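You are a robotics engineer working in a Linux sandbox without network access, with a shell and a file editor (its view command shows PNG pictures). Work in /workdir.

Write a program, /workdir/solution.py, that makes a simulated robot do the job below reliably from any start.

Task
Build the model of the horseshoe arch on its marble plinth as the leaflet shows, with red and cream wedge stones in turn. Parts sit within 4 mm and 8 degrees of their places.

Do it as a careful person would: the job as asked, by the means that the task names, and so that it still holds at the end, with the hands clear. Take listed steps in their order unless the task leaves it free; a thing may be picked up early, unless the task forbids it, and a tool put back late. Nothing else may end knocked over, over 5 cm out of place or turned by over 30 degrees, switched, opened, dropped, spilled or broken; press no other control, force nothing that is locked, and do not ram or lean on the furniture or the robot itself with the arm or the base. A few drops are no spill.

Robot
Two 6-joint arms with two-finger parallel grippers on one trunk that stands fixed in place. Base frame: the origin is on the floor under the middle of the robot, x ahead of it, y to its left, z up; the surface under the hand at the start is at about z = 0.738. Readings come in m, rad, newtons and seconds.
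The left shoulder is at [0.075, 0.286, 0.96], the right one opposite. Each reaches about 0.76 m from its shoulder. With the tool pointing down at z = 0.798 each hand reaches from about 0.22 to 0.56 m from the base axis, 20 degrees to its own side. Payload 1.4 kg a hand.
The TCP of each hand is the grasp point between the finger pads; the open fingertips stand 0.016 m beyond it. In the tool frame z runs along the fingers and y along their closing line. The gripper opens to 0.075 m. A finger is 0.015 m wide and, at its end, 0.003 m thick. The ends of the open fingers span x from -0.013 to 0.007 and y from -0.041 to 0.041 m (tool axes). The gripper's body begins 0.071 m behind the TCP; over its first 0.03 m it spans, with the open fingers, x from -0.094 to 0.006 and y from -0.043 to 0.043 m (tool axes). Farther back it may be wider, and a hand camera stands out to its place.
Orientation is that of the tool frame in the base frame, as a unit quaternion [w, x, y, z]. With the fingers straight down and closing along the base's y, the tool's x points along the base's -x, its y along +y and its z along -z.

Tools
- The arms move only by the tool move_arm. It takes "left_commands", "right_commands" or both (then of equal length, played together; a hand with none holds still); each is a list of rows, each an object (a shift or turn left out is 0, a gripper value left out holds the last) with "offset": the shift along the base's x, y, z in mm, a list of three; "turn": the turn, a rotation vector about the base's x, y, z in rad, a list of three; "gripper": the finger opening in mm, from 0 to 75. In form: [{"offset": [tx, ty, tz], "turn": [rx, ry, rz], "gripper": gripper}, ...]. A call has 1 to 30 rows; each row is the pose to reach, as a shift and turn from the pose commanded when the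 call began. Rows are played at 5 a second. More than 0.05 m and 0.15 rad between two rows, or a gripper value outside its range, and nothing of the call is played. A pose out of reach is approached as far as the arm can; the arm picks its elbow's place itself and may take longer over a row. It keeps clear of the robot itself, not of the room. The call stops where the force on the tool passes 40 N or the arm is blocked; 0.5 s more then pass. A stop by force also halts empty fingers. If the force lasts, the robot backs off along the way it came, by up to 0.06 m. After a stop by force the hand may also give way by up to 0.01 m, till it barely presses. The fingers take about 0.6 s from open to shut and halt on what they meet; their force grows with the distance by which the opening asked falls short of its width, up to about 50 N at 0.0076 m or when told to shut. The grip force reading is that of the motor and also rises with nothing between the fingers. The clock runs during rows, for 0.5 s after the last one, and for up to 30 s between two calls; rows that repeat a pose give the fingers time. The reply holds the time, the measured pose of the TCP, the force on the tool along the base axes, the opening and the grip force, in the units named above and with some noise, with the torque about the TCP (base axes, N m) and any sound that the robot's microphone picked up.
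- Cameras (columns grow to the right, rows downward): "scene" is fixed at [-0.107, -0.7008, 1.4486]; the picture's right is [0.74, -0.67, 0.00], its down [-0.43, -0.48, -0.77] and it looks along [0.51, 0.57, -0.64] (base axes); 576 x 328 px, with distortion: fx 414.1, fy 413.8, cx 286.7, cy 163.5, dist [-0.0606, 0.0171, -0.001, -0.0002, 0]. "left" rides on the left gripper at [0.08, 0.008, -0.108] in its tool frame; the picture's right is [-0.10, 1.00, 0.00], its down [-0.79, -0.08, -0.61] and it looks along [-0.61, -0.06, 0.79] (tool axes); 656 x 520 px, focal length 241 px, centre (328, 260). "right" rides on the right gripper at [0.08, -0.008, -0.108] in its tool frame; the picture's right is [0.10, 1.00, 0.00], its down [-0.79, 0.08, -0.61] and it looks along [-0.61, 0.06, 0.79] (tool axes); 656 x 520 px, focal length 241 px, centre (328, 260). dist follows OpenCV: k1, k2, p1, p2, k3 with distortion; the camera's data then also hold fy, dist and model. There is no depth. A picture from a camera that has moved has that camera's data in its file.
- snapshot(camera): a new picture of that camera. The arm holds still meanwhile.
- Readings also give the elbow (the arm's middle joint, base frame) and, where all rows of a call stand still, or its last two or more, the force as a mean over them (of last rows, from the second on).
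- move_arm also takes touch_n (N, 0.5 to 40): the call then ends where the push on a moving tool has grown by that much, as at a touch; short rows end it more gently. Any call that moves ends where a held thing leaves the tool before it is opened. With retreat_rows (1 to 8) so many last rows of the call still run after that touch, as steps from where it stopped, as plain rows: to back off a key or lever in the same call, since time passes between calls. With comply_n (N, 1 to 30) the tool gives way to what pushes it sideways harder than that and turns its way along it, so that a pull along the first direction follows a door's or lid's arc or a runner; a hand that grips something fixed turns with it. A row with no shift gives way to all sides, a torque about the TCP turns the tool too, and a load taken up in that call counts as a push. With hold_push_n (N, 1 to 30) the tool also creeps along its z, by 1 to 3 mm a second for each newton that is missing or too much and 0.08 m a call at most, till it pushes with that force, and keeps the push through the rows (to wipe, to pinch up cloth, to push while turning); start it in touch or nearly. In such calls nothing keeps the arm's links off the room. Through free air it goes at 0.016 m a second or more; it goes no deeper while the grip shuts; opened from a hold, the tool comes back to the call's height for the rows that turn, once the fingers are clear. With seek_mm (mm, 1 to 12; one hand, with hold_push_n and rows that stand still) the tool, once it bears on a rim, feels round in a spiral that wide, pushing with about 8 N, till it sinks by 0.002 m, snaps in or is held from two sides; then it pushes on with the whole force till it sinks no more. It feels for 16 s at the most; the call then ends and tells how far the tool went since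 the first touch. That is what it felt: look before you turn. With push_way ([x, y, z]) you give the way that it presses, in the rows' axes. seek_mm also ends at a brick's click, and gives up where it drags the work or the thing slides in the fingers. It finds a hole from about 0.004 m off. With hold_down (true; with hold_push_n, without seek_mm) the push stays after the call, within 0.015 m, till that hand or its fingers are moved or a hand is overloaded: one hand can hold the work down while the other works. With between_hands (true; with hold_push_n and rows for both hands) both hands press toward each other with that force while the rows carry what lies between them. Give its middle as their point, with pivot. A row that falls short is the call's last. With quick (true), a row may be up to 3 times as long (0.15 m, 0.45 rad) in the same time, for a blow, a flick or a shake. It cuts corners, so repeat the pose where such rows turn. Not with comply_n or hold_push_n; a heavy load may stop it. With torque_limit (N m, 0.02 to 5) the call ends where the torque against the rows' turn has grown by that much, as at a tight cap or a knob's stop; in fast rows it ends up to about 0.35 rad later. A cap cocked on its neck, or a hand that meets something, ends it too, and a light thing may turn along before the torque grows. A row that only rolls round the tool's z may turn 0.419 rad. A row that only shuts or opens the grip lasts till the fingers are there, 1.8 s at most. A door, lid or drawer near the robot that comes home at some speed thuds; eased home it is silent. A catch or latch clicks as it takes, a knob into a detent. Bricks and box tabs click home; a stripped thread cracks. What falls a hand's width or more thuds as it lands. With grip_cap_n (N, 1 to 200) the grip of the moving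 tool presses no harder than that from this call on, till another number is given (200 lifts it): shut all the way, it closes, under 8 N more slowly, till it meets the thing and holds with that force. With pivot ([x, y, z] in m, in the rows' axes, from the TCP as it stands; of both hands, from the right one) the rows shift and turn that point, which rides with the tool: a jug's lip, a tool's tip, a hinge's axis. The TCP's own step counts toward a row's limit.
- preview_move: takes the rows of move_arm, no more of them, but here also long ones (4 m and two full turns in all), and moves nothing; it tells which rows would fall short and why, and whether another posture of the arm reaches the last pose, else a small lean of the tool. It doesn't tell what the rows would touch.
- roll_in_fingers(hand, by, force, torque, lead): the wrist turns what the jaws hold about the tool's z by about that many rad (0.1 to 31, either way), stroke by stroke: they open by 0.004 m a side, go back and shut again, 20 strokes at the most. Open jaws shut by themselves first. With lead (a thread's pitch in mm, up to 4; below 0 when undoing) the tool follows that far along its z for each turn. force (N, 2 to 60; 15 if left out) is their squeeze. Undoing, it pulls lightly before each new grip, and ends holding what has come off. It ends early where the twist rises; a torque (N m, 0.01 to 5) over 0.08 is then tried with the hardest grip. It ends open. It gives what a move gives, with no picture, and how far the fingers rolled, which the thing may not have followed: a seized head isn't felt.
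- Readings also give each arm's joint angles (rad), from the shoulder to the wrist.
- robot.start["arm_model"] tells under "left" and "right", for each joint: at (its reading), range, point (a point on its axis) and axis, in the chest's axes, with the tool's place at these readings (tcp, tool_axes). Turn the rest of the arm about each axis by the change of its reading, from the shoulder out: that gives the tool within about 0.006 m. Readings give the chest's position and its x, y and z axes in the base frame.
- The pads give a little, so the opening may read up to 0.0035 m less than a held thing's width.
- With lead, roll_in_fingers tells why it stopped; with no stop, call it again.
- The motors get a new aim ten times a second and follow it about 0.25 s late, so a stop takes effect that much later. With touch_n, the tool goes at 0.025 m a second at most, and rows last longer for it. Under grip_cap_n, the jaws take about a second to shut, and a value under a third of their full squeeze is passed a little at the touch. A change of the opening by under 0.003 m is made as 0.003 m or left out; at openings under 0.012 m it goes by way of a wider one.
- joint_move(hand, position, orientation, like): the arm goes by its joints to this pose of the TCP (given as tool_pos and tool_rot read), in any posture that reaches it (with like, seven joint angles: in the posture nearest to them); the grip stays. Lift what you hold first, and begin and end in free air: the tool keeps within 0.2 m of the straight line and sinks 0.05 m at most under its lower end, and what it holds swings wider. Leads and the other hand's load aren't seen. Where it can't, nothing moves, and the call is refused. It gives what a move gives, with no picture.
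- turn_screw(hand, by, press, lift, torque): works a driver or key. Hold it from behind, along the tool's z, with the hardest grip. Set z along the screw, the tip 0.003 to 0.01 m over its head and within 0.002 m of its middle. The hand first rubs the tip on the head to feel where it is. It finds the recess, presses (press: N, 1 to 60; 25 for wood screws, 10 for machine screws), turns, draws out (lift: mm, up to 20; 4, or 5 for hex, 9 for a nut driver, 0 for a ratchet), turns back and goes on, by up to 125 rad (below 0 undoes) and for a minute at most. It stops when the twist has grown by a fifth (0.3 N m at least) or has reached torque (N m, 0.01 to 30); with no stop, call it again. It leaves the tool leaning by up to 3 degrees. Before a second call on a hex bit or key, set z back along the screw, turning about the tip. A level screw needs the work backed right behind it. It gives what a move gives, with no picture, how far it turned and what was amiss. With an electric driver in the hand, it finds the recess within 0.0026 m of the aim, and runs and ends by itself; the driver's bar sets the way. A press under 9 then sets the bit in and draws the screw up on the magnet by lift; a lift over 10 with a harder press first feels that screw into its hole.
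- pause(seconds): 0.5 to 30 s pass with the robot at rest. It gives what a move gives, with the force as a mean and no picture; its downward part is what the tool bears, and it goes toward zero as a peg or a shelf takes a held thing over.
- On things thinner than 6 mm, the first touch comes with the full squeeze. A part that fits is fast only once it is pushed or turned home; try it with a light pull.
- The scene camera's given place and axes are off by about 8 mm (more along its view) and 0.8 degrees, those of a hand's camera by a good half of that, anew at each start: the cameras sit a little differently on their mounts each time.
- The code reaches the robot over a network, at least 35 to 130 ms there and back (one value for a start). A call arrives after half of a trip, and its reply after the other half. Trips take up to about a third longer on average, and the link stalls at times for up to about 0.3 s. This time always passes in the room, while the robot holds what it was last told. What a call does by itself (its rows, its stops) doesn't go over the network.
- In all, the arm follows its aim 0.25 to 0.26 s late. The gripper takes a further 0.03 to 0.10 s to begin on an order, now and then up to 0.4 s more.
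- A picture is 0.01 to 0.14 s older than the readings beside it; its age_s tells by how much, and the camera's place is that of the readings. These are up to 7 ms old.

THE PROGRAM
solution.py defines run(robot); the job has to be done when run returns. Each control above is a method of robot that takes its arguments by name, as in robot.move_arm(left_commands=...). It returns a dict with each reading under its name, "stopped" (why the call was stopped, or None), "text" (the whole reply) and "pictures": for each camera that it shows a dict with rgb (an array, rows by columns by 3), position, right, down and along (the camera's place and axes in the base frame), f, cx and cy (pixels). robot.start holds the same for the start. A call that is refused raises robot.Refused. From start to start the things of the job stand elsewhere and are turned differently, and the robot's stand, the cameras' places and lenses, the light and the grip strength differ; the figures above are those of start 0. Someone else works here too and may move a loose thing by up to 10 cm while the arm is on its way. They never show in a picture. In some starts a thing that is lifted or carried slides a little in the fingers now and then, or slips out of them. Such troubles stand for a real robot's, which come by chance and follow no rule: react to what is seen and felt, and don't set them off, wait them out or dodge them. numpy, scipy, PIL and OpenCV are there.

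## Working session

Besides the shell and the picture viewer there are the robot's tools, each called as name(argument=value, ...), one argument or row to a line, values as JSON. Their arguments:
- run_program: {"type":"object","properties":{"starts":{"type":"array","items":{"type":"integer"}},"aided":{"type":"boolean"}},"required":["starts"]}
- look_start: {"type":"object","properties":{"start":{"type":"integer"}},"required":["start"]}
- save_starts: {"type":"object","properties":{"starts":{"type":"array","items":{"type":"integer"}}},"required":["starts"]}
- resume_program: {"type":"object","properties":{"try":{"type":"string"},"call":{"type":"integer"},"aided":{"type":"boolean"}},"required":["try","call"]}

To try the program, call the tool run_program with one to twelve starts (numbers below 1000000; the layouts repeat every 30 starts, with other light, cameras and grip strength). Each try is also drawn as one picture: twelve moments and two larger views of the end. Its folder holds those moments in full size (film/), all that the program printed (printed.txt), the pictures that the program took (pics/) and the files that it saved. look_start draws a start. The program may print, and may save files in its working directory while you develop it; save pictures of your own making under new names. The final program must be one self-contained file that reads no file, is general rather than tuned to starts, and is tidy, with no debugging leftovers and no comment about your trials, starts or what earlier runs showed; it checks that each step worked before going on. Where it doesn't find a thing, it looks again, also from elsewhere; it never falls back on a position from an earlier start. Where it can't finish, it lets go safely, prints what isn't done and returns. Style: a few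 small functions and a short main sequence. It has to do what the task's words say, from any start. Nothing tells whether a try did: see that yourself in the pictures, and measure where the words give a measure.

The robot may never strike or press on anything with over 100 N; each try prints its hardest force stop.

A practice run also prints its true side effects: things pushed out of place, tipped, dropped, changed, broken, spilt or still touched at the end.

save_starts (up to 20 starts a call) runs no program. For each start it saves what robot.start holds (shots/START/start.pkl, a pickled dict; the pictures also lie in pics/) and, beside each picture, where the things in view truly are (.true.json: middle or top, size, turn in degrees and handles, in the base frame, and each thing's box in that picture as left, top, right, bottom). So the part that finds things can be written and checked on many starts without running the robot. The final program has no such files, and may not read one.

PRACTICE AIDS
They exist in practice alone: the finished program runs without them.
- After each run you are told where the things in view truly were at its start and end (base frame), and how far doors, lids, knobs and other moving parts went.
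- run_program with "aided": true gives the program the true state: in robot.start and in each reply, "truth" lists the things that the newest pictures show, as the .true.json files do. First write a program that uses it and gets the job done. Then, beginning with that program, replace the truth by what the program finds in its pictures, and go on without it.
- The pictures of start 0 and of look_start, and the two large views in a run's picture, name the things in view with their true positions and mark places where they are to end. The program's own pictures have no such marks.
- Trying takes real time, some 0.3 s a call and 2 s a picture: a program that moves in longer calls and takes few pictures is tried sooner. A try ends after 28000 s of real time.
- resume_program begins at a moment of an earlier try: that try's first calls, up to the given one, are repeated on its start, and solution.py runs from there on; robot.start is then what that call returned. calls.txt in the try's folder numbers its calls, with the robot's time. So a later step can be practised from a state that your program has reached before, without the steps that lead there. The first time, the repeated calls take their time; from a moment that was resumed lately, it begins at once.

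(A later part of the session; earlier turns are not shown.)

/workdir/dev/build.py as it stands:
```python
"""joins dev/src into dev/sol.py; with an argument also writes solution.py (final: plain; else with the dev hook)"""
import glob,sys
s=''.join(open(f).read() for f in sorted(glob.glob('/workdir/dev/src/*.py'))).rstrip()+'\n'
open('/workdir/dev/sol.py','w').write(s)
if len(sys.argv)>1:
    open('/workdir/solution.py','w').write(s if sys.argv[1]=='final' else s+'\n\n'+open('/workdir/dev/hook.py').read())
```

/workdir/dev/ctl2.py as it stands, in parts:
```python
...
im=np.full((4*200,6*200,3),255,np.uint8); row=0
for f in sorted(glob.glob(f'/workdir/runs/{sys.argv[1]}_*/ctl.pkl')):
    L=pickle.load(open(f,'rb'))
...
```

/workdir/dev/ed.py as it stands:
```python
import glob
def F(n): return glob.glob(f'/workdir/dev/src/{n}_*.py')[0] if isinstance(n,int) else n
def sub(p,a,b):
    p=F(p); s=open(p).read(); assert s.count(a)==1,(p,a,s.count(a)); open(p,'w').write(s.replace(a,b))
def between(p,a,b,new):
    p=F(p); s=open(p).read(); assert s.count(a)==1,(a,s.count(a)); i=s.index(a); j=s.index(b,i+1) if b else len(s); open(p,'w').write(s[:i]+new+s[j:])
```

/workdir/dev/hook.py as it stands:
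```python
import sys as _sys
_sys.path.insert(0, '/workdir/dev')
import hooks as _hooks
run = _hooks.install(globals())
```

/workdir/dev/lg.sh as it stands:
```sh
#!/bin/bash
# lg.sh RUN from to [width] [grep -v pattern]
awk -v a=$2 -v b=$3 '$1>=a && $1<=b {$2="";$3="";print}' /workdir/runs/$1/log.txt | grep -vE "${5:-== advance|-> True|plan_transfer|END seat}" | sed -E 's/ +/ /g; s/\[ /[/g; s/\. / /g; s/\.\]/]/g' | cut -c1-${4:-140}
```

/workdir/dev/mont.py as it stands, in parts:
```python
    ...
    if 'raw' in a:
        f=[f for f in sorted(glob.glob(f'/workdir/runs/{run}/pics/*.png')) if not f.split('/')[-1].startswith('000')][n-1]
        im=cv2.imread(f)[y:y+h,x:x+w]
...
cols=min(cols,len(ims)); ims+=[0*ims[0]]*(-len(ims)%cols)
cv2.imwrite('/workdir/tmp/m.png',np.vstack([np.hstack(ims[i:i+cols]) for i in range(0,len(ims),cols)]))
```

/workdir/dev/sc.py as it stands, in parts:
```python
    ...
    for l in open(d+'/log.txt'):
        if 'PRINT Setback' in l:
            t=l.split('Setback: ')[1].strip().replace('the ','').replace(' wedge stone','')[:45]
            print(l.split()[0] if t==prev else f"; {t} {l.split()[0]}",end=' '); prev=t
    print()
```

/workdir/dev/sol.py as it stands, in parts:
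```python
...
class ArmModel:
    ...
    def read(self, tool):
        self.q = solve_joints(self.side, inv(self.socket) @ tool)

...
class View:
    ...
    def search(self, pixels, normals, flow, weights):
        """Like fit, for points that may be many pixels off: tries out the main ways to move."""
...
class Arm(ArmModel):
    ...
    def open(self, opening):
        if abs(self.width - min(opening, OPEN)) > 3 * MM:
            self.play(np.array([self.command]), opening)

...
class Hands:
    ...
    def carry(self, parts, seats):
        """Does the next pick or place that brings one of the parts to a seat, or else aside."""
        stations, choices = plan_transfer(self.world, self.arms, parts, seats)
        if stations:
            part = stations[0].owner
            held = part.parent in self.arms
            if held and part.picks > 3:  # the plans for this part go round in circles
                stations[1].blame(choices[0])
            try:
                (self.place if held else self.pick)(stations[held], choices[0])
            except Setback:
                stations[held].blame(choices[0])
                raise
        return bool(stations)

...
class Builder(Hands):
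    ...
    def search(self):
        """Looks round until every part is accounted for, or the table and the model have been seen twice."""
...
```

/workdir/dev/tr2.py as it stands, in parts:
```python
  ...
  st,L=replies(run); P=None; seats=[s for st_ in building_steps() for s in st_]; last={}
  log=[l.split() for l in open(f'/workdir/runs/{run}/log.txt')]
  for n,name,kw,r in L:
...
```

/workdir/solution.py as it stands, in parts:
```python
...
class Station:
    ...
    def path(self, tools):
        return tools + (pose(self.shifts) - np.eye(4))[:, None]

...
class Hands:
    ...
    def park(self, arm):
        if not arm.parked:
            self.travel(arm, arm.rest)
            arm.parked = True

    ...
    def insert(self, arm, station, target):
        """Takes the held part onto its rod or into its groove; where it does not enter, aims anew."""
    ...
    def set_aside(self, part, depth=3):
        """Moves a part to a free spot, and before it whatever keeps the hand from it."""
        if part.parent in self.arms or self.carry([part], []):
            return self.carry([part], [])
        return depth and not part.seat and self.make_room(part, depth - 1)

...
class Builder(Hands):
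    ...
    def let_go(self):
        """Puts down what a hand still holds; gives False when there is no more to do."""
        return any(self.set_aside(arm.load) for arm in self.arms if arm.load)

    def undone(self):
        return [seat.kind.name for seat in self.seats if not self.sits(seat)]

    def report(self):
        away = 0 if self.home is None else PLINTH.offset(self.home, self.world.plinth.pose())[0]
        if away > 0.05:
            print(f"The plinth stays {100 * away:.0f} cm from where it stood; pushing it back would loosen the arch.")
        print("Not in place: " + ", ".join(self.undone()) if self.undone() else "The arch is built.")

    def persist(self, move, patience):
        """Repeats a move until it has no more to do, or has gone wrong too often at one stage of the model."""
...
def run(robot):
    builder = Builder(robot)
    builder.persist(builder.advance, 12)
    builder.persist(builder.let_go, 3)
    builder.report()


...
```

run_program(
  starts=[300,301,302,303,304,305,306,307,308,309,310,311],
)

```text
start 300: the program ran to its end; ended at 1596 s after 654 calls; force stops 0; side effects: none; picture: runs/056_start300/film.png
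truly, at the start (base frame, m): marble plinth middle [0.475, -0.041, 0.816], turned 88.0 degrees; column foot middle [0.228, 0.153, 0.744], turned -4.0 degrees; column shaft middle [0.297, -0.111, 0.771], turned -164.0 degrees; column capital middle [0.319, 0.173, 0.748], turned 177.0 degrees; springer block middle [0.588, 0.163, 0.754], turned 98.0 degrees; column foot middle [0.558, -0.441, 0.744], turned -87.0 degrees; column shaft middle [0.418, -0.517, 0.771], turned -31.0 degrees; column capital middle [0.407, -0.227, 0.748], turned -112.0 degrees; springer block middle [0.375, -0.37, 0.754], turned -90.0 degrees; tympanum panel middle [0.506, 0.279, 0.781], turned 20.0 degrees; red wedge stone middle [0.243, 0.079, 0.749], turned -70.0 degrees; cream wedge stone middle [0.338, -0.203, 0.749], turned -78.0 degrees; red wedge stone middle [0.481, 0.166, 0.749], turned -64.0 degrees; cream wedge stone middle [0.337, -0.277, 0.749], turned -79.0 degrees; red wedge stone middle [0.361, -0.052, 0.749], turned -58.0 degrees; cream wedge stone middle [0.387, 0.066, 0.749], turned -92.0 degrees
truly, at the end (base frame, m): marble plinth middle [0.475, -0.041, 0.816], turned 88.0 degrees; column foot middle [0.477, 0.031, 0.766], turned 146.0 degrees; column shaft middle [0.472, -0.112, 0.809], turned 134.0 degrees; column capital middle [0.477, 0.032, 0.856], turned -125.0 degrees; springer block middle [0.477, 0.027, 0.886], turned 88.0 degrees; column foot middle [0.473, -0.113, 0.766], turned 167.0 degrees; column shaft middle [0.477, 0.031, 0.809], turned 40.0 degrees; column capital middle [0.473, -0.113, 0.856], turned -71.0 degrees; springer block middle [0.473, -0.109, 0.886], turned -91.0 degrees; tympanum panel middle [0.474, -0.041, 0.921], turned -92.0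 degrees; red wedge stone middle [0.474, -0.042, 0.978], turned 88.0 degrees; cream wedge stone middle [0.475, -0.016, 0.973], turned 89.0 degrees; red wedge stone middle [0.477, 0.032, 0.917], turned -92.0 degrees; cream wedge stone middle [0.472, -0.106, 0.941], turned -92.0 degrees; red wedge stone middle [0.473, -0.089, 0.96], turned -92.0 degrees; cream wedge stone middle [0.473, -0.067, 0.973], turned 88.0 degrees
4 setbacks; calls 654 pics 229 cpu 442 MB 298 real 2012; The arch is built.

start 301: the program ran to its end; ended at 1101 s after 523 calls; force stops 0; side effects: none; picture: runs/056_start301/film.png
truly, at the start (base frame, m): marble plinth middle [0.447, -0.021, 0.821], turned -95.0 degrees; column foot middle [0.582, 0.044, 0.749], turned -99.0 degrees; column shaft middle [0.546, 0.324, 0.776], turned 74.0 degrees; column capital middle [0.48, 0.362, 0.753], turned -179.0 degrees; springer block middle [0.611, 0.193, 0.759], turned 98.0 degrees; column foot middle [0.51, -0.407, 0.749], turned 81.0 degrees; column shaft middle [0.37, -0.371, 0.776], turned -121.0 degrees; column capital middle [0.514, -0.343, 0.753], turned 96.0 degrees; springer block middle [0.372, -0.453, 0.759], turned -112.0 degrees; tympanum panel middle [0.325, 0.33, 0.786], turned 11.0 degrees; red wedge stone middle [0.313, 0.151, 0.754], turned -74.0 degrees; cream wedge stone middle [0.44, -0.251, 0.754], turned -57.0 degrees; red wedge stone middle [0.55, 0.225, 0.754], turned -90.0 degrees; cream wedge stone middle [0.311, -0.282, 0.754], turned -117.0 degrees; red wedge stone middle [0.341, -0.132, 0.754], turned -100.0 degrees; cream wedge stone middle [0.384, 0.208, 0.754], turned -118.0 degrees
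truly, at the end (base frame, m): marble plinth middle [0.447, -0.021, 0.821], turned -95.0 degrees; column foot middle [0.454, 0.051, 0.771], turned -92.0 degrees; column shaft middle [0.454, 0.051, 0.814], turned 29.0 degrees; column capital middle [0.453, 0.05, 0.861], turned 174.0 degrees; springer block middle [0.453, 0.046, 0.891], turned 85.0 degrees; column foot middle [0.441, -0.093, 0.771], turned 119.0 degrees; column shaft middle [0.44, -0.093, 0.814], turned -44.0 degrees; column capital middle [0.44, -0.093, 0.861], turned 129.0 degrees; springer block middle [0.441, -0.089, 0.891], turned -95.0 degrees; tympanum panel middle [0.447, -0.022, 0.926], turned 85.0 degrees; red wedge stone middle [0.453, 0.051, 0.922], turned -95.0 degrees; cream wedge stone middle [0.449, 0.003, 0.978], turned 85.0 degrees; red wedge stone middle [0.442, -0.07, 0.965], turned 85.0 degrees; cream wedge stone middle [0.442, -0.086, 0.946], turned -95.0 degrees; red wedge stone middle [0.44, -0.096, 0.922], turned -95.0 degrees; cream wedge stone middle [0.444, -0.048, 0.978], turned 85.0 degrees
1 setbacks; calls 523 pics 183 cpu 157 MB 271 real 1290; The arch is built.

start 302: the program ran to its end; ended at 1453 s after 660 calls; force stops 0; side effects: none; picture: runs/056_start302/film.png
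truly, at the start (base frame, m): marble plinth middle [0.524, 0.047, 0.826], turned -125.0 degrees; column foot middle [0.528, 0.404, 0.754], turned 124.0 degrees; column shaft middle [0.435, 0.453, 0.781], turned -6.0 degrees; column capital middle [0.703, 0.401, 0.758], turned -175.0 degrees; springer block middle [0.488, 0.231, 0.764], turned -147.0 degrees; column foot middle [0.387, -0.338, 0.754], turned 179.0 degrees; column shaft middle [0.622, -0.165, 0.781], turned 109.0 degrees; column capital middle [0.636, -0.225, 0.758], turned 172.0 degrees; springer block middle [0.487, -0.139, 0.764], turned 59.0 degrees; tympanum panel middle [0.432, 0.538, 0.79], turned -159.0 degrees; red wedge stone middle [0.358, 0.217, 0.758], turned -110.0 degrees; cream wedge stone middle [0.396, -0.14, 0.758], turned -82.0 degrees; red wedge stone middle [0.629, 0.322, 0.758], turned -123.0 degrees; cream wedge stone middle [0.426, -0.248, 0.758], turned -110.0 degrees; red wedge stone middle [0.336, 0.019, 0.758], turned -74.0 degrees; cream wedge stone middle [0.455, 0.315, 0.758], turned -107.0 degrees
truly, at the end (base frame, m): marble plinth middle [0.488, 0.067, 0.826], turned -143.0 degrees; column foot middle [0.546, 0.11, 0.776], turned -48.0 degrees; column shaft middle [0.431, 0.024, 0.819], turned -69.0 degrees; column capital middle [0.546, 0.11, 0.866], turned 160.0 degrees; springer block middle [0.434, 0.026, 0.896], turned -143.0 degrees; column foot middle [0.431, 0.024, 0.776], turned 85.0 degrees; column shaft middle [0.546, 0.11, 0.819], turned 137.0 degrees; column capital middle [0.431, 0.023, 0.866], turned -154.0 degrees; springer block middle [0.542, 0.108, 0.896], turned 37.0 degrees; tympanum panel middle [0.488, 0.067, 0.93], turned -143.0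 degrees; red wedge stone middle [0.547, 0.112, 0.926], turned -143.0 degrees; cream wedge stone middle [0.509, 0.083, 0.982], turned 37.0 degrees; red wedge stone middle [0.45, 0.039, 0.97], turned -143.0 degrees; cream wedge stone middle [0.437, 0.029, 0.95], turned -143.0 degrees; red wedge stone middle [0.488, 0.067, 0.987], turned 37.0 degrees; cream wedge stone middle [0.54, 0.106, 0.95], turned -143.0 degrees
2 setbacks; calls 660 pics 222 cpu 240 MB 274 real 1696; The arch is built.

start 303: the program ran to its end; ended at 1611 s after 735 calls; force stops 0; side effects: none; picture: runs/056_start303/film.png
truly, at the start (base frame, m): marble plinth middle [0.605, 0.116, 0.818], turned -84.0 degrees; column foot middle [0.584, 0.389, 0.746], turned -99.0 degrees; column shaft middle [0.393, 0.157, 0.773], turned 53.0 degrees; column capital middle [0.647, 0.545, 0.751], turned -156.0 degrees; springer block middle [0.5, 0.45, 0.756], turned -152.0 degrees; column foot middle [0.719, -0.263, 0.746], turned -75.0 degrees; column shaft middle [0.563, -0.122, 0.773], turned 64.0 degrees; column capital middle [0.639, -0.168, 0.751], turned -146.0 degrees; springer block middle [0.561, -0.206, 0.756], turned 109.0 degrees; tympanum panel middle [0.478, 0.583, 0.783], turned 141.0 degrees; red wedge stone middle [0.465, 0.278, 0.751], turned -118.0 degrees; cream wedge stone middle [0.45, 0.036, 0.751], turned -63.0 degrees; red wedge stone middle [0.636, 0.342, 0.751], turned -95.0 degrees; cream wedge stone middle [0.487, -0.165, 0.751], turned -81.0 degrees; red wedge stone middle [0.461, 0.13, 0.751], turned -74.0 degrees; cream wedge stone middle [0.567, 0.31, 0.751], turned -120.0 degrees
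truly, at the end (base frame, m): marble plinth middle [0.525, 0.111, 0.818], turned -84.0 degrees; column foot middle [0.517, 0.183, 0.768], turned -118.0 degrees; column shaft middle [0.517, 0.182, 0.811], turned 68.0 degrees; column capital middle [0.517, 0.183, 0.858], turned 142.0 degrees; springer block middle [0.517, 0.178, 0.888], turned 95.0 degrees; column foot middle [0.532, 0.039, 0.768], turned -52.0 degrees; column shaft middle [0.532, 0.039, 0.811], turned 78.0 degrees; column capital middle [0.532, 0.039, 0.858], turned -141.0 degrees; springer block middle [0.531, 0.043, 0.888], turned -84.0 degrees; tympanum panel middle [0.524, 0.11, 0.923], turned 96.0 degrees; red wedge stone middle [0.515, 0.183, 0.919], turned -84.0 degrees; cream wedge stone middle [0.526, 0.084, 0.975], turned -84.0 degrees; red wedge stone middle [0.523, 0.11, 0.98], turned 96.0 degrees; cream wedge stone middle [0.517, 0.174, 0.943], turned 96.0 degrees; red wedge stone middle [0.528, 0.062, 0.962], turned -84.0 degrees; cream wedge stone middle [0.52, 0.135, 0.975], turned 96.0 degrees
1 setbacks; calls 735 pics 244 cpu 228 MB 290 real 1805; The arch is built.

start 304: the program ran to its end; ended at 1251 s after 591 calls; force stops 0; side effects: none; picture: runs/056_start304/film.png
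truly, at the start (base frame, m): marble plinth middle [0.507, 0.058, 0.817], turned -92.0 degrees; column foot middle [0.471, 0.549, 0.745], turned -80.0 degrees; column shaft middle [0.317, 0.328, 0.772], turned 56.0 degrees; column capital middle [0.509, 0.335, 0.749], turned -128.0 degrees; springer block middle [0.548, 0.508, 0.755], turned 34.0 degrees; column foot middle [0.507, -0.136, 0.745], turned 99.0 degrees; column shaft middle [0.563, -0.335, 0.772], turned -106.0 degrees; column capital middle [0.531, -0.235, 0.749], turned -58.0 degrees; springer block middle [0.547, -0.422, 0.755], turned 55.0 degrees; tympanum panel middle [0.402, 0.367, 0.781], turned 115.0 degrees; red wedge stone middle [0.352, 0.208, 0.75], turned -102.0 degrees; cream wedge stone middle [0.422, -0.156, 0.75], turned -109.0 degrees; red wedge stone middle [0.513, 0.243, 0.75], turned -79.0 degrees; cream wedge stone middle [0.337, -0.234, 0.75], turned -104.0 degrees; red wedge stone middle [0.367, 0.005, 0.75], turned -83.0 degrees; cream wedge stone middle [0.413, 0.229, 0.75], turned -95.0 degrees
truly, at the end (base frame, m): marble plinth middle [0.495, 0.044, 0.817], turned -93.0 degrees; column foot middle [0.5, 0.116, 0.767], turned 81.0 degrees; column shaft middle [0.5, 0.116, 0.81], turned 100.0 degrees; column capital middle [0.5, 0.116, 0.857], turned -174.0 degrees; springer block middle [0.491, -0.024, 0.887], turned -93.0 degrees; column foot middle [0.491, -0.028, 0.767], turned -25.0 degrees; column shaft middle [0.491, -0.028, 0.81], turned -68.0 degrees; column capital middle [0.491, -0.029, 0.857], turned -35.0 degrees; springer block middle [0.499, 0.111, 0.887], turned 86.0 degrees; tympanum panel middle [0.495, 0.044, 0.922], turned 87.0 degrees; red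 wedge stone middle [0.491, -0.004, 0.961], turned 86.0 degrees; cream wedge stone middle [0.496, 0.069, 0.974], turned 87.0 degrees; red wedge stone middle [0.5, 0.118, 0.918], turned -94.0 degrees; cream wedge stone middle [0.491, -0.021, 0.941], turned -94.0 degrees; red wedge stone middle [0.49, -0.03, 0.918], turned -93.0 degrees; cream wedge stone middle [0.493, 0.018, 0.974], turned 86.0 degrees
0 setbacks; calls 591 pics 204 cpu 164 MB 267 real 1537; The arch is built.

start 305: the program ran to its end; ended at 1619 s after 728 calls; force stops 0; side effects: none; picture: runs/056_start305/film.png
truly, at the start (base frame, m): marble plinth middle [0.475, 0.083, 0.825], turned -85.0 degrees; column foot middle [0.576, 0.05, 0.753], turned -113.0 degrees; column shaft middle [0.574, 0.22, 0.78], turned 67.0 degrees; column capital middle [0.47, 0.344, 0.757], turned 169.0 degrees; springer block middle [0.556, 0.428, 0.763], turned -134.0 degrees; column foot middle [0.656, -0.071, 0.753], turned 139.0 degrees; column shaft middle [0.468, -0.308, 0.78], turned 70.0 degrees; column capital middle [0.685, -0.238, 0.757], turned -138.0 degrees; springer block middle [0.537, -0.23, 0.763], turned 53.0 degrees; tympanum panel middle [0.312, 0.389, 0.79], turned -87.0 degrees; red wedge stone middle [0.327, 0.274, 0.758], turned -92.0 degrees; cream wedge stone middle [0.45, -0.104, 0.758], turned -119.0 degrees; red wedge stone middle [0.55, 0.294, 0.758], turned -112.0 degrees; cream wedge stone middle [0.463, -0.228, 0.758], turned -88.0 degrees; red wedge stone middle [0.368, 0.039, 0.758], turned -55.0 degrees; cream wedge stone middle [0.338, 0.197, 0.758], turned -103.0 degrees
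truly, at the end (base frame, m): marble plinth middle [0.475, 0.083, 0.825], turned -85.0 degrees; column foot middle [0.468, 0.155, 0.775], turned -124.0 degrees; column shaft middle [0.469, 0.155, 0.818], turned 51.0 degrees; column capital middle [0.469, 0.156, 0.865], turned 118.0 degrees; springer block middle [0.469, 0.151, 0.895], turned 94.0 degrees; column foot middle [0.482, 0.011, 0.775], turned 147.0 degrees; column shaft middle [0.482, 0.011, 0.818], turned 99.0 degrees; column capital middle [0.482, 0.011, 0.865], turned -141.0 degrees; springer block middle [0.481, 0.015, 0.895], turned -84.0 degrees; tympanum panel middle [0.475, 0.083, 0.93], turned 95.0 degrees; red wedge stone middle [0.468, 0.156, 0.926], turned -85.0 degrees; cream wedge stone middle [0.477, 0.057, 0.982], turned -85.0 degrees; red wedge stone middle [0.471, 0.131, 0.969], turned -85.0 degrees; cream wedge stone middle [0.48, 0.019, 0.95], turned -85.0 degrees; red wedge stone middle [0.478, 0.035, 0.969], turned -85.0 degrees; cream wedge stone middle [0.469, 0.147, 0.95], turned -85.0 degrees
8 setbacks; calls 728 pics 256 cpu 263 MB 292 real 1917; The arch is built.

start 306: the program ran to its end; ended at 1279 s after 615 calls; force stops 0; side effects: none; picture: runs/056_start306/film.png
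truly, at the start (base frame, m): marble plinth middle [0.479, -0.019, 0.819], turned -100.0 degrees; column foot middle [0.447, 0.36, 0.747], turned 95.0 degrees; column shaft middle [0.499, 0.237, 0.774], turned -129.0 degrees; column capital middle [0.599, 0.031, 0.751], turned 4.0 degrees; springer block middle [0.75, 0.371, 0.757], turned 1.0 degrees; column foot middle [0.51, -0.349, 0.747], turned -5.0 degrees; column shaft middle [0.679, -0.267, 0.774], turned 134.0 degrees; column capital middle [0.613, -0.176, 0.751], turned -88.0 degrees; springer block middle [0.469, -0.533, 0.757], turned 105.0 degrees; tympanum panel middle [0.543, 0.389, 0.783], turned -128.0 degrees; red wedge stone middle [0.37, 0.238, 0.751], turned -129.0 degrees; cream wedge stone middle [0.452, -0.204, 0.751], turned -98.0 degrees; red wedge stone middle [0.643, 0.166, 0.751], turned -89.0 degrees; cream wedge stone middle [0.33, -0.268, 0.751], turned -106.0 degrees; red wedge stone middle [0.35, -0.041, 0.751], turned -81.0 degrees; cream wedge stone middle [0.423, 0.175, 0.751], turned -93.0 degrees
truly, at the end (base frame, m): marble plinth middle [0.479, -0.019, 0.819], turned -100.0 degrees; column foot middle [0.491, 0.052, 0.769], turned 57.0 degrees; column shaft middle [0.49, 0.052, 0.812], turned -147.0 degrees; column capital middle [0.491, 0.052, 0.859], turned 22.0 degrees; springer block middle [0.49, 0.047, 0.889], turned 82.0 degrees; column foot middle [0.467, -0.091, 0.769], turned 19.0 degrees; column shaft middle [0.467, -0.091, 0.812], turned 147.0 degrees; column capital middle [0.467, -0.091, 0.859], turned -72.0 degrees; springer block middle [0.468, -0.087, 0.889], turned -100.0 degrees; tympanum panel middle [0.479, -0.02, 0.923], turned 81.0 degrees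; red wedge stone middle [0.49, 0.054, 0.919], turned -99.0 degrees; cream wedge stone middle [0.468, -0.083, 0.943], turned -99.0 degrees; red wedge stone middle [0.479, -0.02, 0.98], turned -100.0 degrees; cream wedge stone middle [0.482, 0.006, 0.976], turned 81.0 degrees; red wedge stone middle [0.467, -0.092, 0.919], turned -99.0 degrees; cream wedge stone middle [0.475, -0.045, 0.976], turned 81.0 degrees
2 setbacks; calls 615 pics 218 cpu 183 MB 271 real 1605; The arch is built.

start 307: the program ran to its end; ended at 1183 s after 575 calls; force stops 0; side effects: none; picture: runs/056_start307/film.png
truly, at the start (base frame, m): marble plinth middle [0.474, 0.026, 0.826], turned -96.0 degrees; column foot middle [0.446, 0.279, 0.754], turned -150.0 degrees; column shaft middle [0.532, 0.213, 0.781], turned -132.0 degrees; column capital middle [0.424, 0.381, 0.758], turned 118.0 degrees; springer block middle [0.65, 0.408, 0.764], turned 107.0 degrees; column foot middle [0.424, -0.337, 0.754], turned -118.0 degrees; column shaft middle [0.532, -0.158, 0.781], turned 53.0 degrees; column capital middle [0.481, -0.222, 0.758], turned -177.0 degrees; springer block middle [0.353, -0.37, 0.764], turned 127.0 degrees; tympanum panel middle [0.319, 0.313, 0.79], turned -80.0 degrees; red wedge stone middle [0.31, 0.158, 0.759], turned -67.0 degrees; cream wedge stone middle [0.415, -0.164, 0.759], turned -99.0 degrees; red wedge stone middle [0.569, 0.28, 0.759], turned -102.0 degrees; cream wedge stone middle [0.405, -0.249, 0.759], turned -123.0 degrees; red wedge stone middle [0.479, -0.156, 0.759], turned -68.0 degrees; cream wedge stone middle [0.396, 0.198, 0.759], turned -82.0 degrees
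truly, at the end (base frame, m): marble plinth middle [0.474, 0.026, 0.826], turned -96.0 degrees; column foot middle [0.482, 0.098, 0.776], turned -17.0 degrees; column shaft middle [0.481, 0.098, 0.819], turned -136.0 degrees; column capital middle [0.481, 0.098, 0.866], turned 110.0 degrees; springer block middle [0.481, 0.093, 0.896], turned 85.0 degrees; column foot middle [0.466, -0.046, 0.776], turned 117.0 degrees; column shaft middle [0.465, -0.046, 0.819], turned 54.0 degrees; column capital middle [0.466, -0.046, 0.866], turned -150.0 degrees; springer block middle [0.466, -0.042, 0.896], turned -96.0 degrees; tympanum panel middle [0.474, 0.026, 0.931], turned -96.0 degrees; red wedge stone middle [0.481, 0.098, 0.927], turned -96.0 degrees; cream wedge stone middle [0.471, 0.0, 0.983], turned 84.0 degrees; red wedge stone middle [0.468, -0.022, 0.97], turned 84.0 degrees; cream wedge stone middle [0.466, -0.039, 0.951], turned -96.0 degrees; red wedge stone middle [0.479, 0.073, 0.97], turned 84.0 degrees; cream wedge stone middle [0.48, 0.089, 0.951], turned -96.0 degrees
0 setbacks; calls 575 pics 208 cpu 158 MB 269 real 1471; The arch is built.

start 308: the program ran to its end; ended at 1220 s after 572 calls; force stops 0; side effects: none; picture: runs/056_start308/film.png
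truly, at the start (base frame, m): marble plinth middle [0.498, -0.049, 0.819], turned -104.0 degrees; column foot middle [0.547, 0.173, 0.747], turned 56.0 degrees; column shaft middle [0.434, 0.363, 0.774], turned -95.0 degrees; column capital middle [0.586, 0.268, 0.751], turned 89.0 degrees; springer block middle [0.509, 0.381, 0.757], turned 8.0 degrees; column foot middle [0.606, -0.15, 0.747], turned -178.0 degrees; column shaft middle [0.626, -0.238, 0.774], turned 34.0 degrees; column capital middle [0.362, -0.198, 0.751], turned 8.0 degrees; springer block middle [0.459, -0.414, 0.757], turned -165.0 degrees; tympanum panel middle [0.351, 0.39, 0.783], turned 67.0 degrees; red wedge stone middle [0.447, 0.246, 0.752], turned -86.0 degrees; cream wedge stone middle [0.467, -0.272, 0.752], turned -118.0 degrees; red wedge stone middle [0.517, 0.256, 0.752], turned -83.0 degrees; cream wedge stone middle [0.366, -0.292, 0.752], turned -116.0 degrees; red wedge stone middle [0.387, -0.065, 0.752], turned -78.0 degrees; cream wedge stone middle [0.427, 0.168, 0.752], turned -102.0 degrees
truly, at the end (base frame, m): marble plinth middle [0.498, -0.049, 0.819], turned -104.0 degrees; column foot middle [0.516, 0.021, 0.769], turned 86.0 degrees; column shaft middle [0.516, 0.021, 0.812], turned -110.0 degrees; column capital middle [0.516, 0.02, 0.859], turned 61.0 degrees; springer block middle [0.515, 0.016, 0.889], turned 77.0 degrees; column foot middle [0.481, -0.119, 0.769], turned -37.0 degrees; column shaft middle [0.48, -0.12, 0.812], turned 51.0 degrees; column capital middle [0.48, -0.119, 0.859], turned 2.0 degrees; springer block middle [0.482, -0.115, 0.889], turned -104.0 degrees; tympanum panel middle [0.498, -0.05, 0.924], turned -104.0 degrees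; red wedge stone middle [0.516, 0.02, 0.92], turned -104.0 degrees; cream wedge stone middle [0.504, -0.026, 0.976], turned 76.0 degrees; red wedge stone middle [0.486, -0.096, 0.963], turned -104.0 degrees; cream wedge stone middle [0.482, -0.112, 0.944], turned -104.0 degrees; red wedge stone middle [0.498, -0.05, 0.98], turned 76.0 degrees; cream wedge stone middle [0.491, -0.075, 0.976], turned -104.0 degrees
1 setbacks; calls 572 pics 200 cpu 187 MB 269 real 1513; The arch is built.

start 309: the program ran to its end; ended at 1363 s after 580 calls; force stops 0; side effects: none; picture: runs/056_start309/film.png
truly, at the start (base frame, m): marble plinth middle [0.461, 0.027, 0.82], turned -94.0 degrees; column foot middle [0.489, 0.412, 0.748], turned -171.0 degrees; column shaft middle [0.408, 0.278, 0.775], turned 12.0 degrees; column capital middle [0.479, 0.278, 0.752], turned -117.0 degrees; springer block middle [0.331, 0.131, 0.758], turned 172.0 degrees; column foot middle [0.333, -0.327, 0.748], turned -49.0 degrees; column shaft middle [0.465, -0.412, 0.775], turned 92.0 degrees; column capital middle [0.34, -0.246, 0.752], turned 106.0 degrees; springer block middle [0.444, -0.318, 0.758], turned 146.0 degrees; tympanum panel middle [0.244, 0.443, 0.785], turned -82.0 degrees; red wedge stone middle [0.251, 0.19, 0.753], turned -93.0 degrees; cream wedge stone middle [0.33, -0.025, 0.753], turned -56.0 degrees; red wedge stone middle [0.423, 0.35, 0.753], turned -102.0 degrees; cream wedge stone middle [0.38, -0.156, 0.753], turned -89.0 degrees; red wedge stone middle [0.262, 0.007, 0.753], turned -76.0 degrees; cream wedge stone middle [0.316, 0.228, 0.753], turned -58.0 degrees
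truly, at the end (base frame, m): marble plinth middle [0.461, 0.027, 0.82], turned -94.0 degrees; column foot middle [0.466, 0.098, 0.77], turned 140.0 degrees; column shaft middle [0.466, 0.099, 0.813], turned -21.0 degrees; column capital middle [0.465, 0.099, 0.86], turned -128.0 degrees; springer block middle [0.465, 0.095, 0.89], turned 86.0 degrees; column foot middle [0.456, -0.045, 0.77], turned -165.0 degrees; column shaft middle [0.456, -0.046, 0.813], turned 92.0 degrees; column capital middle [0.456, -0.046, 0.86], turned 50.0 degrees; springer block middle [0.456, -0.041, 0.89], turned -94.0 degrees; tympanum panel middle [0.46, 0.026, 0.925], turned 87.0 degrees; red wedge stone middle [0.457, -0.021, 0.964], turned 86.0 degrees; cream wedge stone middle [0.461, 0.052, 0.977], turned 86.0 degrees; red wedge stone middle [0.465, 0.099, 0.921], turned -94.0 degrees; cream wedge stone middle [0.457, -0.038, 0.945], turned -94.0 degrees; red wedge stone middle [0.456, -0.047, 0.921], turned -94.0 degrees; cream wedge stone middle [0.465, 0.09, 0.945], turned -93.0 degrees
4 setbacks; calls 580 pics 201 cpu 306 MB 295 real 1669; The arch is built.

start 310: the program ran to its end; ended at 1392 s after 656 calls; force stops 0; side effects: none; picture: runs/056_start310/film.png
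truly, at the start (base frame, m): marble plinth middle [0.537, 0.043, 0.817], turned -98.0 degrees; column foot middle [0.754, 0.336, 0.745], turned 72.0 degrees; column shaft middle [0.616, -0.06, 0.772], turned 74.0 degrees; column capital middle [0.492, 0.419, 0.749], turned 36.0 degrees; springer block middle [0.461, 0.313, 0.755], turned 68.0 degrees; column foot middle [0.522, -0.237, 0.745], turned -102.0 degrees; column shaft middle [0.488, -0.368, 0.772], turned -4.0 degrees; column capital middle [0.343, -0.22, 0.749], turned 53.0 degrees; springer block middle [0.589, -0.323, 0.755], turned -116.0 degrees; tympanum panel middle [0.63, 0.392, 0.782], turned -109.0 degrees; red wedge stone middle [0.439, 0.156, 0.75], turned -86.0 degrees; cream wedge stone middle [0.451, -0.204, 0.75], turned -127.0 degrees; red wedge stone middle [0.575, 0.255, 0.75], turned -128.0 degrees; cream wedge stone middle [0.462, -0.307, 0.75], turned -117.0 degrees; red wedge stone middle [0.493, -0.131, 0.75], turned -90.0 degrees; cream wedge stone middle [0.441, 0.243, 0.75], turned -96.0 degrees
truly, at the end (base frame, m): marble plinth middle [0.524, 0.059, 0.817], turned -86.0 degrees; column foot middle [0.518, 0.131, 0.767], turned 38.0 degrees; column shaft middle [0.519, 0.131, 0.81], turned 62.0 degrees; column capital middle [0.518, 0.131, 0.857], turned -8.0 degrees; springer block middle [0.519, 0.127, 0.887], turned 94.0 degrees; column foot middle [0.529, -0.013, 0.767], turned -95.0 degrees; column shaft middle [0.528, -0.013, 0.81], turned 32.0 degrees; column capital middle [0.528, -0.013, 0.857], turned 136.0 degrees; springer block middle [0.528, -0.009, 0.887], turned -86.0 degrees; tympanum panel middle [0.524, 0.058, 0.922], turned 94.0 degrees; red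 wedge stone middle [0.519, 0.132, 0.918], turned -86.0 degrees; cream wedge stone middle [0.528, -0.006, 0.942], turned 94.0 degrees; red wedge stone middle [0.524, 0.059, 0.979], turned 93.0 degrees; cream wedge stone middle [0.526, 0.033, 0.974], turned 94.0 degrees; red wedge stone middle [0.527, 0.011, 0.961], turned -86.0 degrees; cream wedge stone middle [0.52, 0.122, 0.942], turned -86.0 degrees
1 setbacks; calls 656 pics 218 cpu 202 MB 310 real 1666; The arch is built.

start 311: the program ran to its end; ended at 1159 s after 559 calls; force stops 0; side effects: none; picture: runs/056_start311/film.png
truly, at the start (base frame, m): marble plinth middle [0.435, 0.118, 0.821], turned 121.0 degrees; column foot middle [0.302, 0.39, 0.749], turned -161.0 degrees; column shaft middle [0.611, 0.546, 0.776], turned -15.0 degrees; column capital middle [0.482, 0.517, 0.754], turned 73.0 degrees; springer block middle [0.641, 0.352, 0.759], turned 157.0 degrees; column foot middle [0.501, -0.285, 0.749], turned -147.0 degrees; column shaft middle [0.279, 0.253, 0.776], turned -22.0 degrees; column capital middle [0.239, -0.151, 0.754], turned 90.0 degrees; springer block middle [0.322, -0.309, 0.759], turned 41.0 degrees; tympanum panel middle [0.328, 0.538, 0.786], turned -123.0 degrees; red wedge stone middle [0.39, 0.379, 0.754], turned -74.0 degrees; cream wedge stone middle [0.313, -0.089, 0.754], turned -76.0 degrees; red wedge stone middle [0.527, 0.399, 0.754], turned -101.0 degrees; cream wedge stone middle [0.383, -0.171, 0.754], turned -71.0 degrees; red wedge stone middle [0.265, 0.098, 0.754], turned -80.0 degrees; cream wedge stone middle [0.449, 0.333, 0.754], turned -82.0 degrees
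truly, at the end (base frame, m): marble plinth middle [0.435, 0.118, 0.821], turned 121.0 degrees; column foot middle [0.397, 0.18, 0.771], turned 125.0 degrees; column shaft middle [0.473, 0.057, 0.814], turned -72.0 degrees; column capital middle [0.397, 0.18, 0.861], turned 22.0 degrees; springer block middle [0.399, 0.176, 0.891], turned 122.0 degrees; column foot middle [0.472, 0.056, 0.771], turned -133.0 degrees; column shaft middle [0.398, 0.18, 0.814], turned -113.0 degrees; column capital middle [0.472, 0.057, 0.861], turned 151.0 degrees; springer block middle [0.47, 0.061, 0.891], turned -58.0 degrees; tympanum panel middle [0.435, 0.118, 0.926], turned 121.0 degrees; red wedge stone middle [0.397, 0.18, 0.922], turned -59.0 degrees; cream wedge stone middle [0.447, 0.096, 0.978], turned -59.0 degrees; red wedge stone middle [0.41, 0.158, 0.966], turned -59.0 degrees; cream wedge stone middle [0.422, 0.14, 0.978], turned 121.0 degrees; red wedge stone middle [0.473, 0.055, 0.922], turned -58.0 degrees; cream wedge stone middle [0.468, 0.063, 0.946], turned 121.0 degrees
0 setbacks; calls 559 pics 197 cpu 179 MB 274 real 1387; The arch is built.
```

```bash
cd /workdir/dev; export OMP_NUM_THREADS=1; cat > sb.py <<'E'
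"""sb.py PREFIX: worst measured offsets and setbacks"""
import glob,re,sys,numpy as np
for d in sorted(glob.glob(f'/workdir/runs/{sys.argv[1]}_*')):
    L=open(d+'/log.txt').read().split('\n'); E=[]
    for l in L:
        m=re.search(r'END seat (\d+) \w+ \[(.*)\] (.*)',l)
        if m: E.append((np.linalg.norm([float(x) for x in m[2].split()]),int(m[1]),float(m[3])))
    print(d.split('start')[1],len(E),'worst %.1f s%d'%max(E)[:2] if E else '','%.0fdeg'%max([e[2] for e in E]+[0]),end=' |'); prev=None
    for l in L:
        if 'PRINT Setback' in l:
            t=l.split('Setback: ')[1].strip().replace('the ','').replace(' wedge stone','').replace('column ','')[:45]
            print(l.split()[0] if t==prev else f"; {t} {l.split()[0]}",end=' '); prev=t
    print()
E
python sb.py 056; cat > ends.py <<'E'
"""ends.py PREFIX: mosaic of each try's last picture"""
import glob,sys,cv2,numpy as np
T=[]
for d in sorted(glob.glob(f'/workdir/runs/{sys.argv[1]}_*')):
    f=sorted(glob.glob(d+'/pics/*.png'),key=lambda f:int(f.split('/')[-1].split('_')[0]))[-1]
    im=cv2.imread(f)[0:360,128:528].copy(); im=cv2.resize(im[::-1,::-1],(360,324),interpolation=cv2.INTER_AREA)
    cv2.putText(im,d.split('start')[1],(5,20),0,.7,(255,255,0),2); T.append(im)
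T+=[0*T[0]]*(-len(T)%4)
cv2.imwrite('/workdir/tmp/m.png',np.vstack([np.hstack(T[i:i+4]) for i in range(0,len(T),4)]))
E
python ends.py 056; ls ../runs/056_start300/pics | wc -l
```

```text
300 18 worst 1.4 s12 1deg |; capital slipped out of fingers 156 ; springer block slipped out of fingers 291 ; red slipped out of fingers 512 612 
301 18 worst 2.0 s9 2deg |; red slipped out of fingers 468 
302 18 worst 1.2 s14 1deg |; shaft slipped out of fingers 173 ; red slipped out of fingers 439 
303 18 worst 2.5 s9 1deg |
304 18 worst 2.6 s15 2deg |
305 18 worst 1.6 s13 1deg |; springer block is not where it was 221 ; tympanum panel did not go in 278 ; model does not show where it was 338 ; red slipped out of fingers 513 ; model does not show where it was 601 605 ; hand does not get to its place 642 ; red slipped out of fingers 670 
306 18 worst 1.3 s10 2deg |; tympanum panel did not go in 287 ; there is no free way for arm 562 
307 18 worst 1.5 s3 2deg |
308 18 worst 2.0 s10 2deg |; tympanum panel seems to have moved 451 
309 18 worst 1.3 s14 0deg |; shaft slipped out of fingers 136 ; model does not show where it was 281 ; red slipped out of fingers 330 419 
310 18 worst 1.7 s17 2deg |; hand does not get to its place 119 
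311 18 worst 1.6 s9 1deg |
464
```

View /workdir/tmp/m.png

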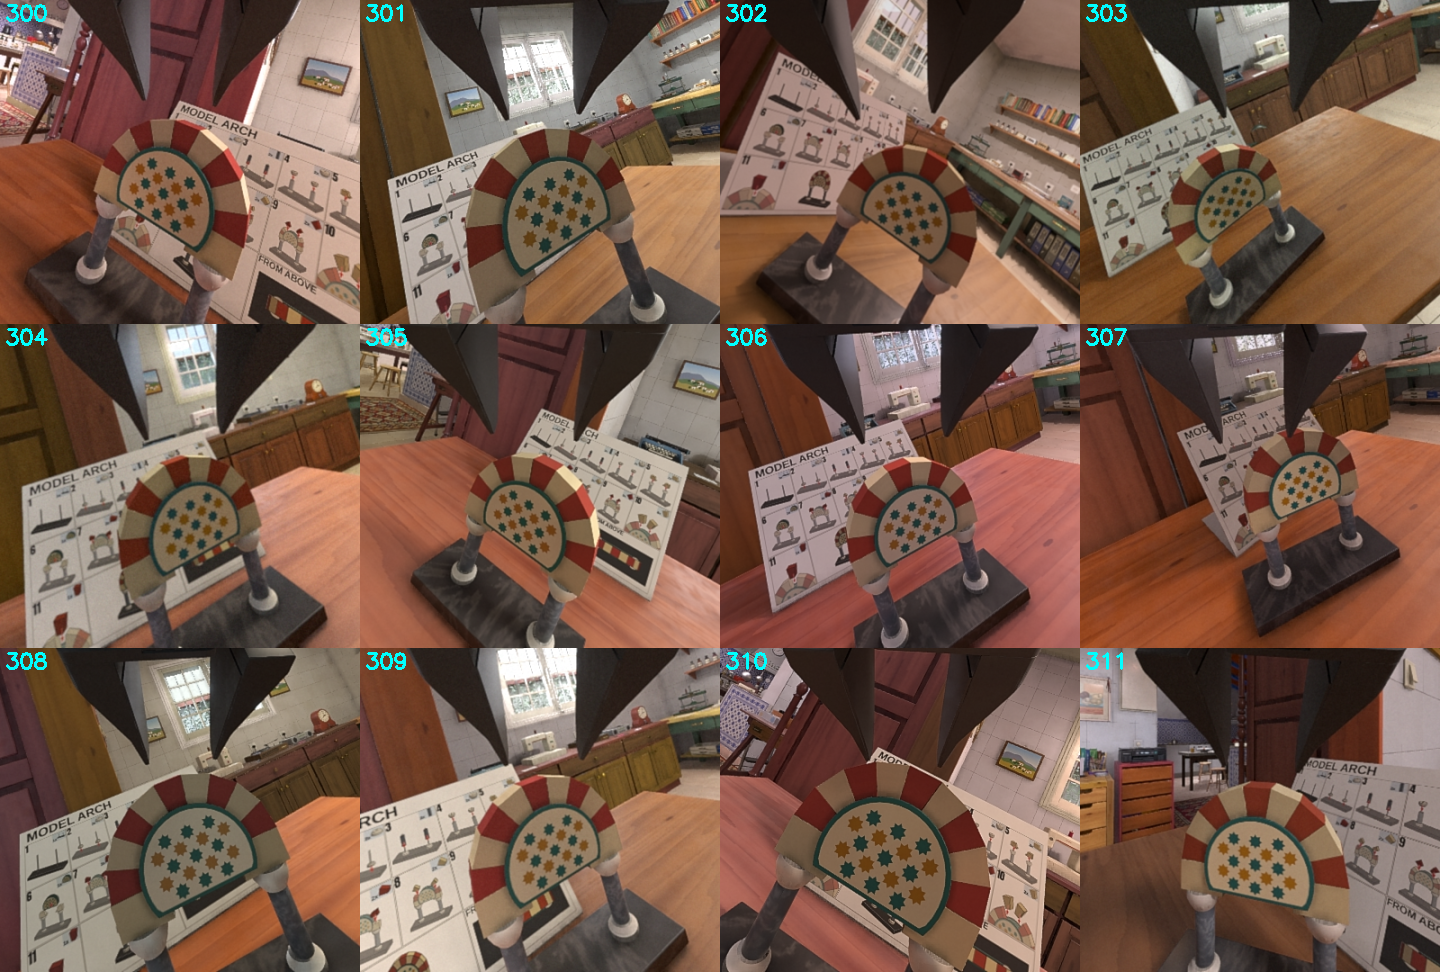

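```bash
cd /workdir/dev; export OMP_NUM_THREADS=1; cat > /tmp/e.py <<'E'
import sys; sys.path.insert(0,'/workdir/dev')
from ed import *
sub(60,'''        """Puts down what a hand still holds; gives False when there is no more to do."""
        return any(self.set_aside(arm.load) for arm in self.arms if arm.load)
''','''        """Puts down what a hand still holds; gives False when there is no more to do."""
        return any(self.set_aside(arm.load) for arm in self.arms if arm.load)

    def clear_hands(self):
        for arm in self.arms:
            self.park(arm)
''')
sub(60,"""    builder.report()""","""    builder.persist(builder.clear_hands, 1)
    builder.report()""")
E
python /tmp/e.py; python build.py final; cp ../solution.py ../tmp/solution_056.py; python build.py x; ./lg.sh 056_start305 334 342 170; ./lg.sh 056_start305 598 608 170;  ./lg.sh 056_start309 278 285 170; ./lg.sh 056_start306 558 566 170
```

```text
334 pic114 l off [-2 -0.5 -4 ] [-1 12 -0] w37.0 n18 mar 0.50/0.1 tym 1.02/0.9 red 0.84/1.0 load [-1 0 -0.7 -0.8 8.5 -2.1]
334 -> [[St(tympanum [451 349 774]) St(tympanum [486 89 878])] [180]]
334 place St(tympanum [486 89 878]) 180 left tilt 36 grip [0.3 -0 57.9] w37 cost 4.9 q [20 39 62 69 60 -60]
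336 pic115 l off [3.9 4.5 -6 ] [7 5 5] w37.0 n18 mar 0.41/0.1 tym 0.94/0.9 spr 0.17/0.3 load [-1 0 -0.8 -1.7 5 -2.5]
336 look_at [486 89 738]
338 pic116 l off [-1.8 1.7 -0.5] [3 8 -3] w37.0 n18 mar 0.88/0.3 tym 0.90/0.9 spr 0.86/1.0 load [-1 0 -0.8 -1.8 6.5 -2.1]
338 !! SETBACK the model does not show where it was
338 PRINT Setback: the model does not show where it was
338 -> [[St(tympanum [384 111 899]) St(tympanum [454 350 738]) St(tympanum [486 89 878])] [180 6]]
338 place St(tympanum [454 350 738]) 180 left tilt 36 grip [-0.3 0 58 ] w37 cost 3.2 q [-15 33 105 38 58 -71]
340 pic117 l off [-3 -0.9 -0.1] [5 5 -3] w37.0 n18 mar 0.77/0.2 tym 1.01/0.9 red 0.69/1.0 load [-1 -0 -0.8 -1.3 7.4 -2.5]
599 pic210 l off [0.1 1.6 -0.8] [5 -3 -3] w29.5 n18 cre 0.22/0.9 cre 0.26/0.6 LOW cream[489 60] cream[484 114] load [-0 0.1 -0.5 -1.2 2.4 -0.6]
599 look_at [487 89 738]
601 pic211 l off [0.1 -1.8 -2.1] [6 3 -5] w29.5 n18 mar 0.92/0.5 cre 0.77/0.8 cre 0.77/0.4 load [-1.1 -0.4 -3.6 -16.8 -79.9 -11.2]
601 !! SETBACK the model does not show where it was
601 PRINT Setback: the model does not show where it was
601 -> [[St(cream [386 137 997]) St(cream [489 63 975])] [840]]
601 place St(cream [489 63 975]) 840 left tilt 47 grip [-2.5 0.4 5.4] w30 cost 7.7 q [19 36 62 65 51 -55]
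603 pic212 l off [1.2 3.2 0.3] [5 -4 0] w29.5 n18 cre 0.72/0.8 cre 0.16/0.6 LOW cream[484 114] load [-1.2 -0.4 -3.4 -24.4 -87.5 -13.9]
603 look_at [487 89 738]
605 pic213 l off [-0.2 1.5 -0.5] [1 5 -5] w29.5 n18 mar 0.92/0.5 cre 0.74/0.8 cre 0.78/0.5 load [-1.2 -0.5 -3.6 -27.8 -82.8 -15.5]
605 !! SETBACK the model does not show where it was
605 PRINT Setback: the model does not show where it was
605 -> [[St(cream [386 140 998]) St(cream [454 338 751]) St(cream [489 64 975])] [840 166]]
605 place St(cream [454 338 751]) 840 left tilt 13 grip [-2.4 0.4 5.5] w30 cost 3.1 q [9 45 96 46 106 -80]
607 pic214 l off [-2.1 -1 3.4] [-2 4 2] w29.5 n18 mar 0.43/0.1 cre 0.85/0.8 load [-1.1 -0.5 -3.5 -29.2 -84.5 -14.8]
279 pic92 l off [1.2 1.8 3.3] [-4 -8 3] w37.0 n18 mar 0.90/0.1 tym 0.94/0.9 foo 0.29/0.4 load [0.9 0 -30.3 1.6 7.2 1.2]
279 look_at [457 36 738]
281 pic93 l off [1.2 -0.1 -2.9] [3 7 1] w37.0 n18 mar 0.82/0.3 tym 0.91/0.9 spr 0.85/1.0 load [0.7 0 -30.1 2.3 6 1 ]
281 !! SETBACK the model does not show where it was
281 PRINT Setback: the model does not show where it was
281 -> [[St(tympanum [345 79 874]) St(tympanum [457 35 878])] [180]]
281 place St(tympanum [457 35 878]) 180 left tilt 42 grip [-0.5 0.1 87.4] w37 cost 5.8 q [25 35 65 63 50 -60]
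283 pic94 l off [-1.2 -1.5 -3.1] [11 4 -3] w37.0 n18 mar 0.99/0.1 tym 0.93/0.9 foo 0.34/0.2 load [0.8 0 -30.3 2.1 7.9 1.2]
285 pic95 l off [0.4 -0.1 0.4] [-1 -3 -3] w37.0 n18 mar 0.79/0.1 tym 0.88/0.9 foo 0.29/0.2 load [0.8 -0 -30.3 1.7 7.6 0.8]
285 advance_to left [0 0 20] [0 0 1000] 0.0035
559 pic198 l off [1.3 1.9 1.8] [-2 -5 1] w52.6 n18 red 0.74/1.0
562 pic199 l off [-1.1 2.2 -5.4] [6 10 -0] w38.5 n18 mar 0.52/0.0 red 0.87/0.7 load [0.3 0.1 -0.5 3.9 1.3 1.4]
562 -> [[St(red [641 134 783]) St(red [335 -199 751]) St(red [467 -43 980])] [840 1192]]
562 place St(red [335 -199 751]) 840 left tilt 37 grip [-4.9 5 -0.1] w38 cost 5.6 q [54 60 68 25 63 -67]
562 !! SETBACK there is no free way for the arm
562 PRINT Setback: there is no free way for the arm
562 -> [[St(red [641 134 783]) St(red [335 -199 751]) St(red [467 -43 980])] [840 1191]]
562 place St(red [335 -199 751]) 840 left tilt 37 grip [-4.9 5 -0.1] w38 cost 5.5 q [58 54 81 8 81 -36]
564 pic200 l off [-0.7 1.6 4.5] [0 0 2] w38.5 n18 mar 0.68/0.1 red 0.94/0.7 sha 0.89/0.2 load [0.4 0.1 -0.4 4.4 3.6 1.1]
```

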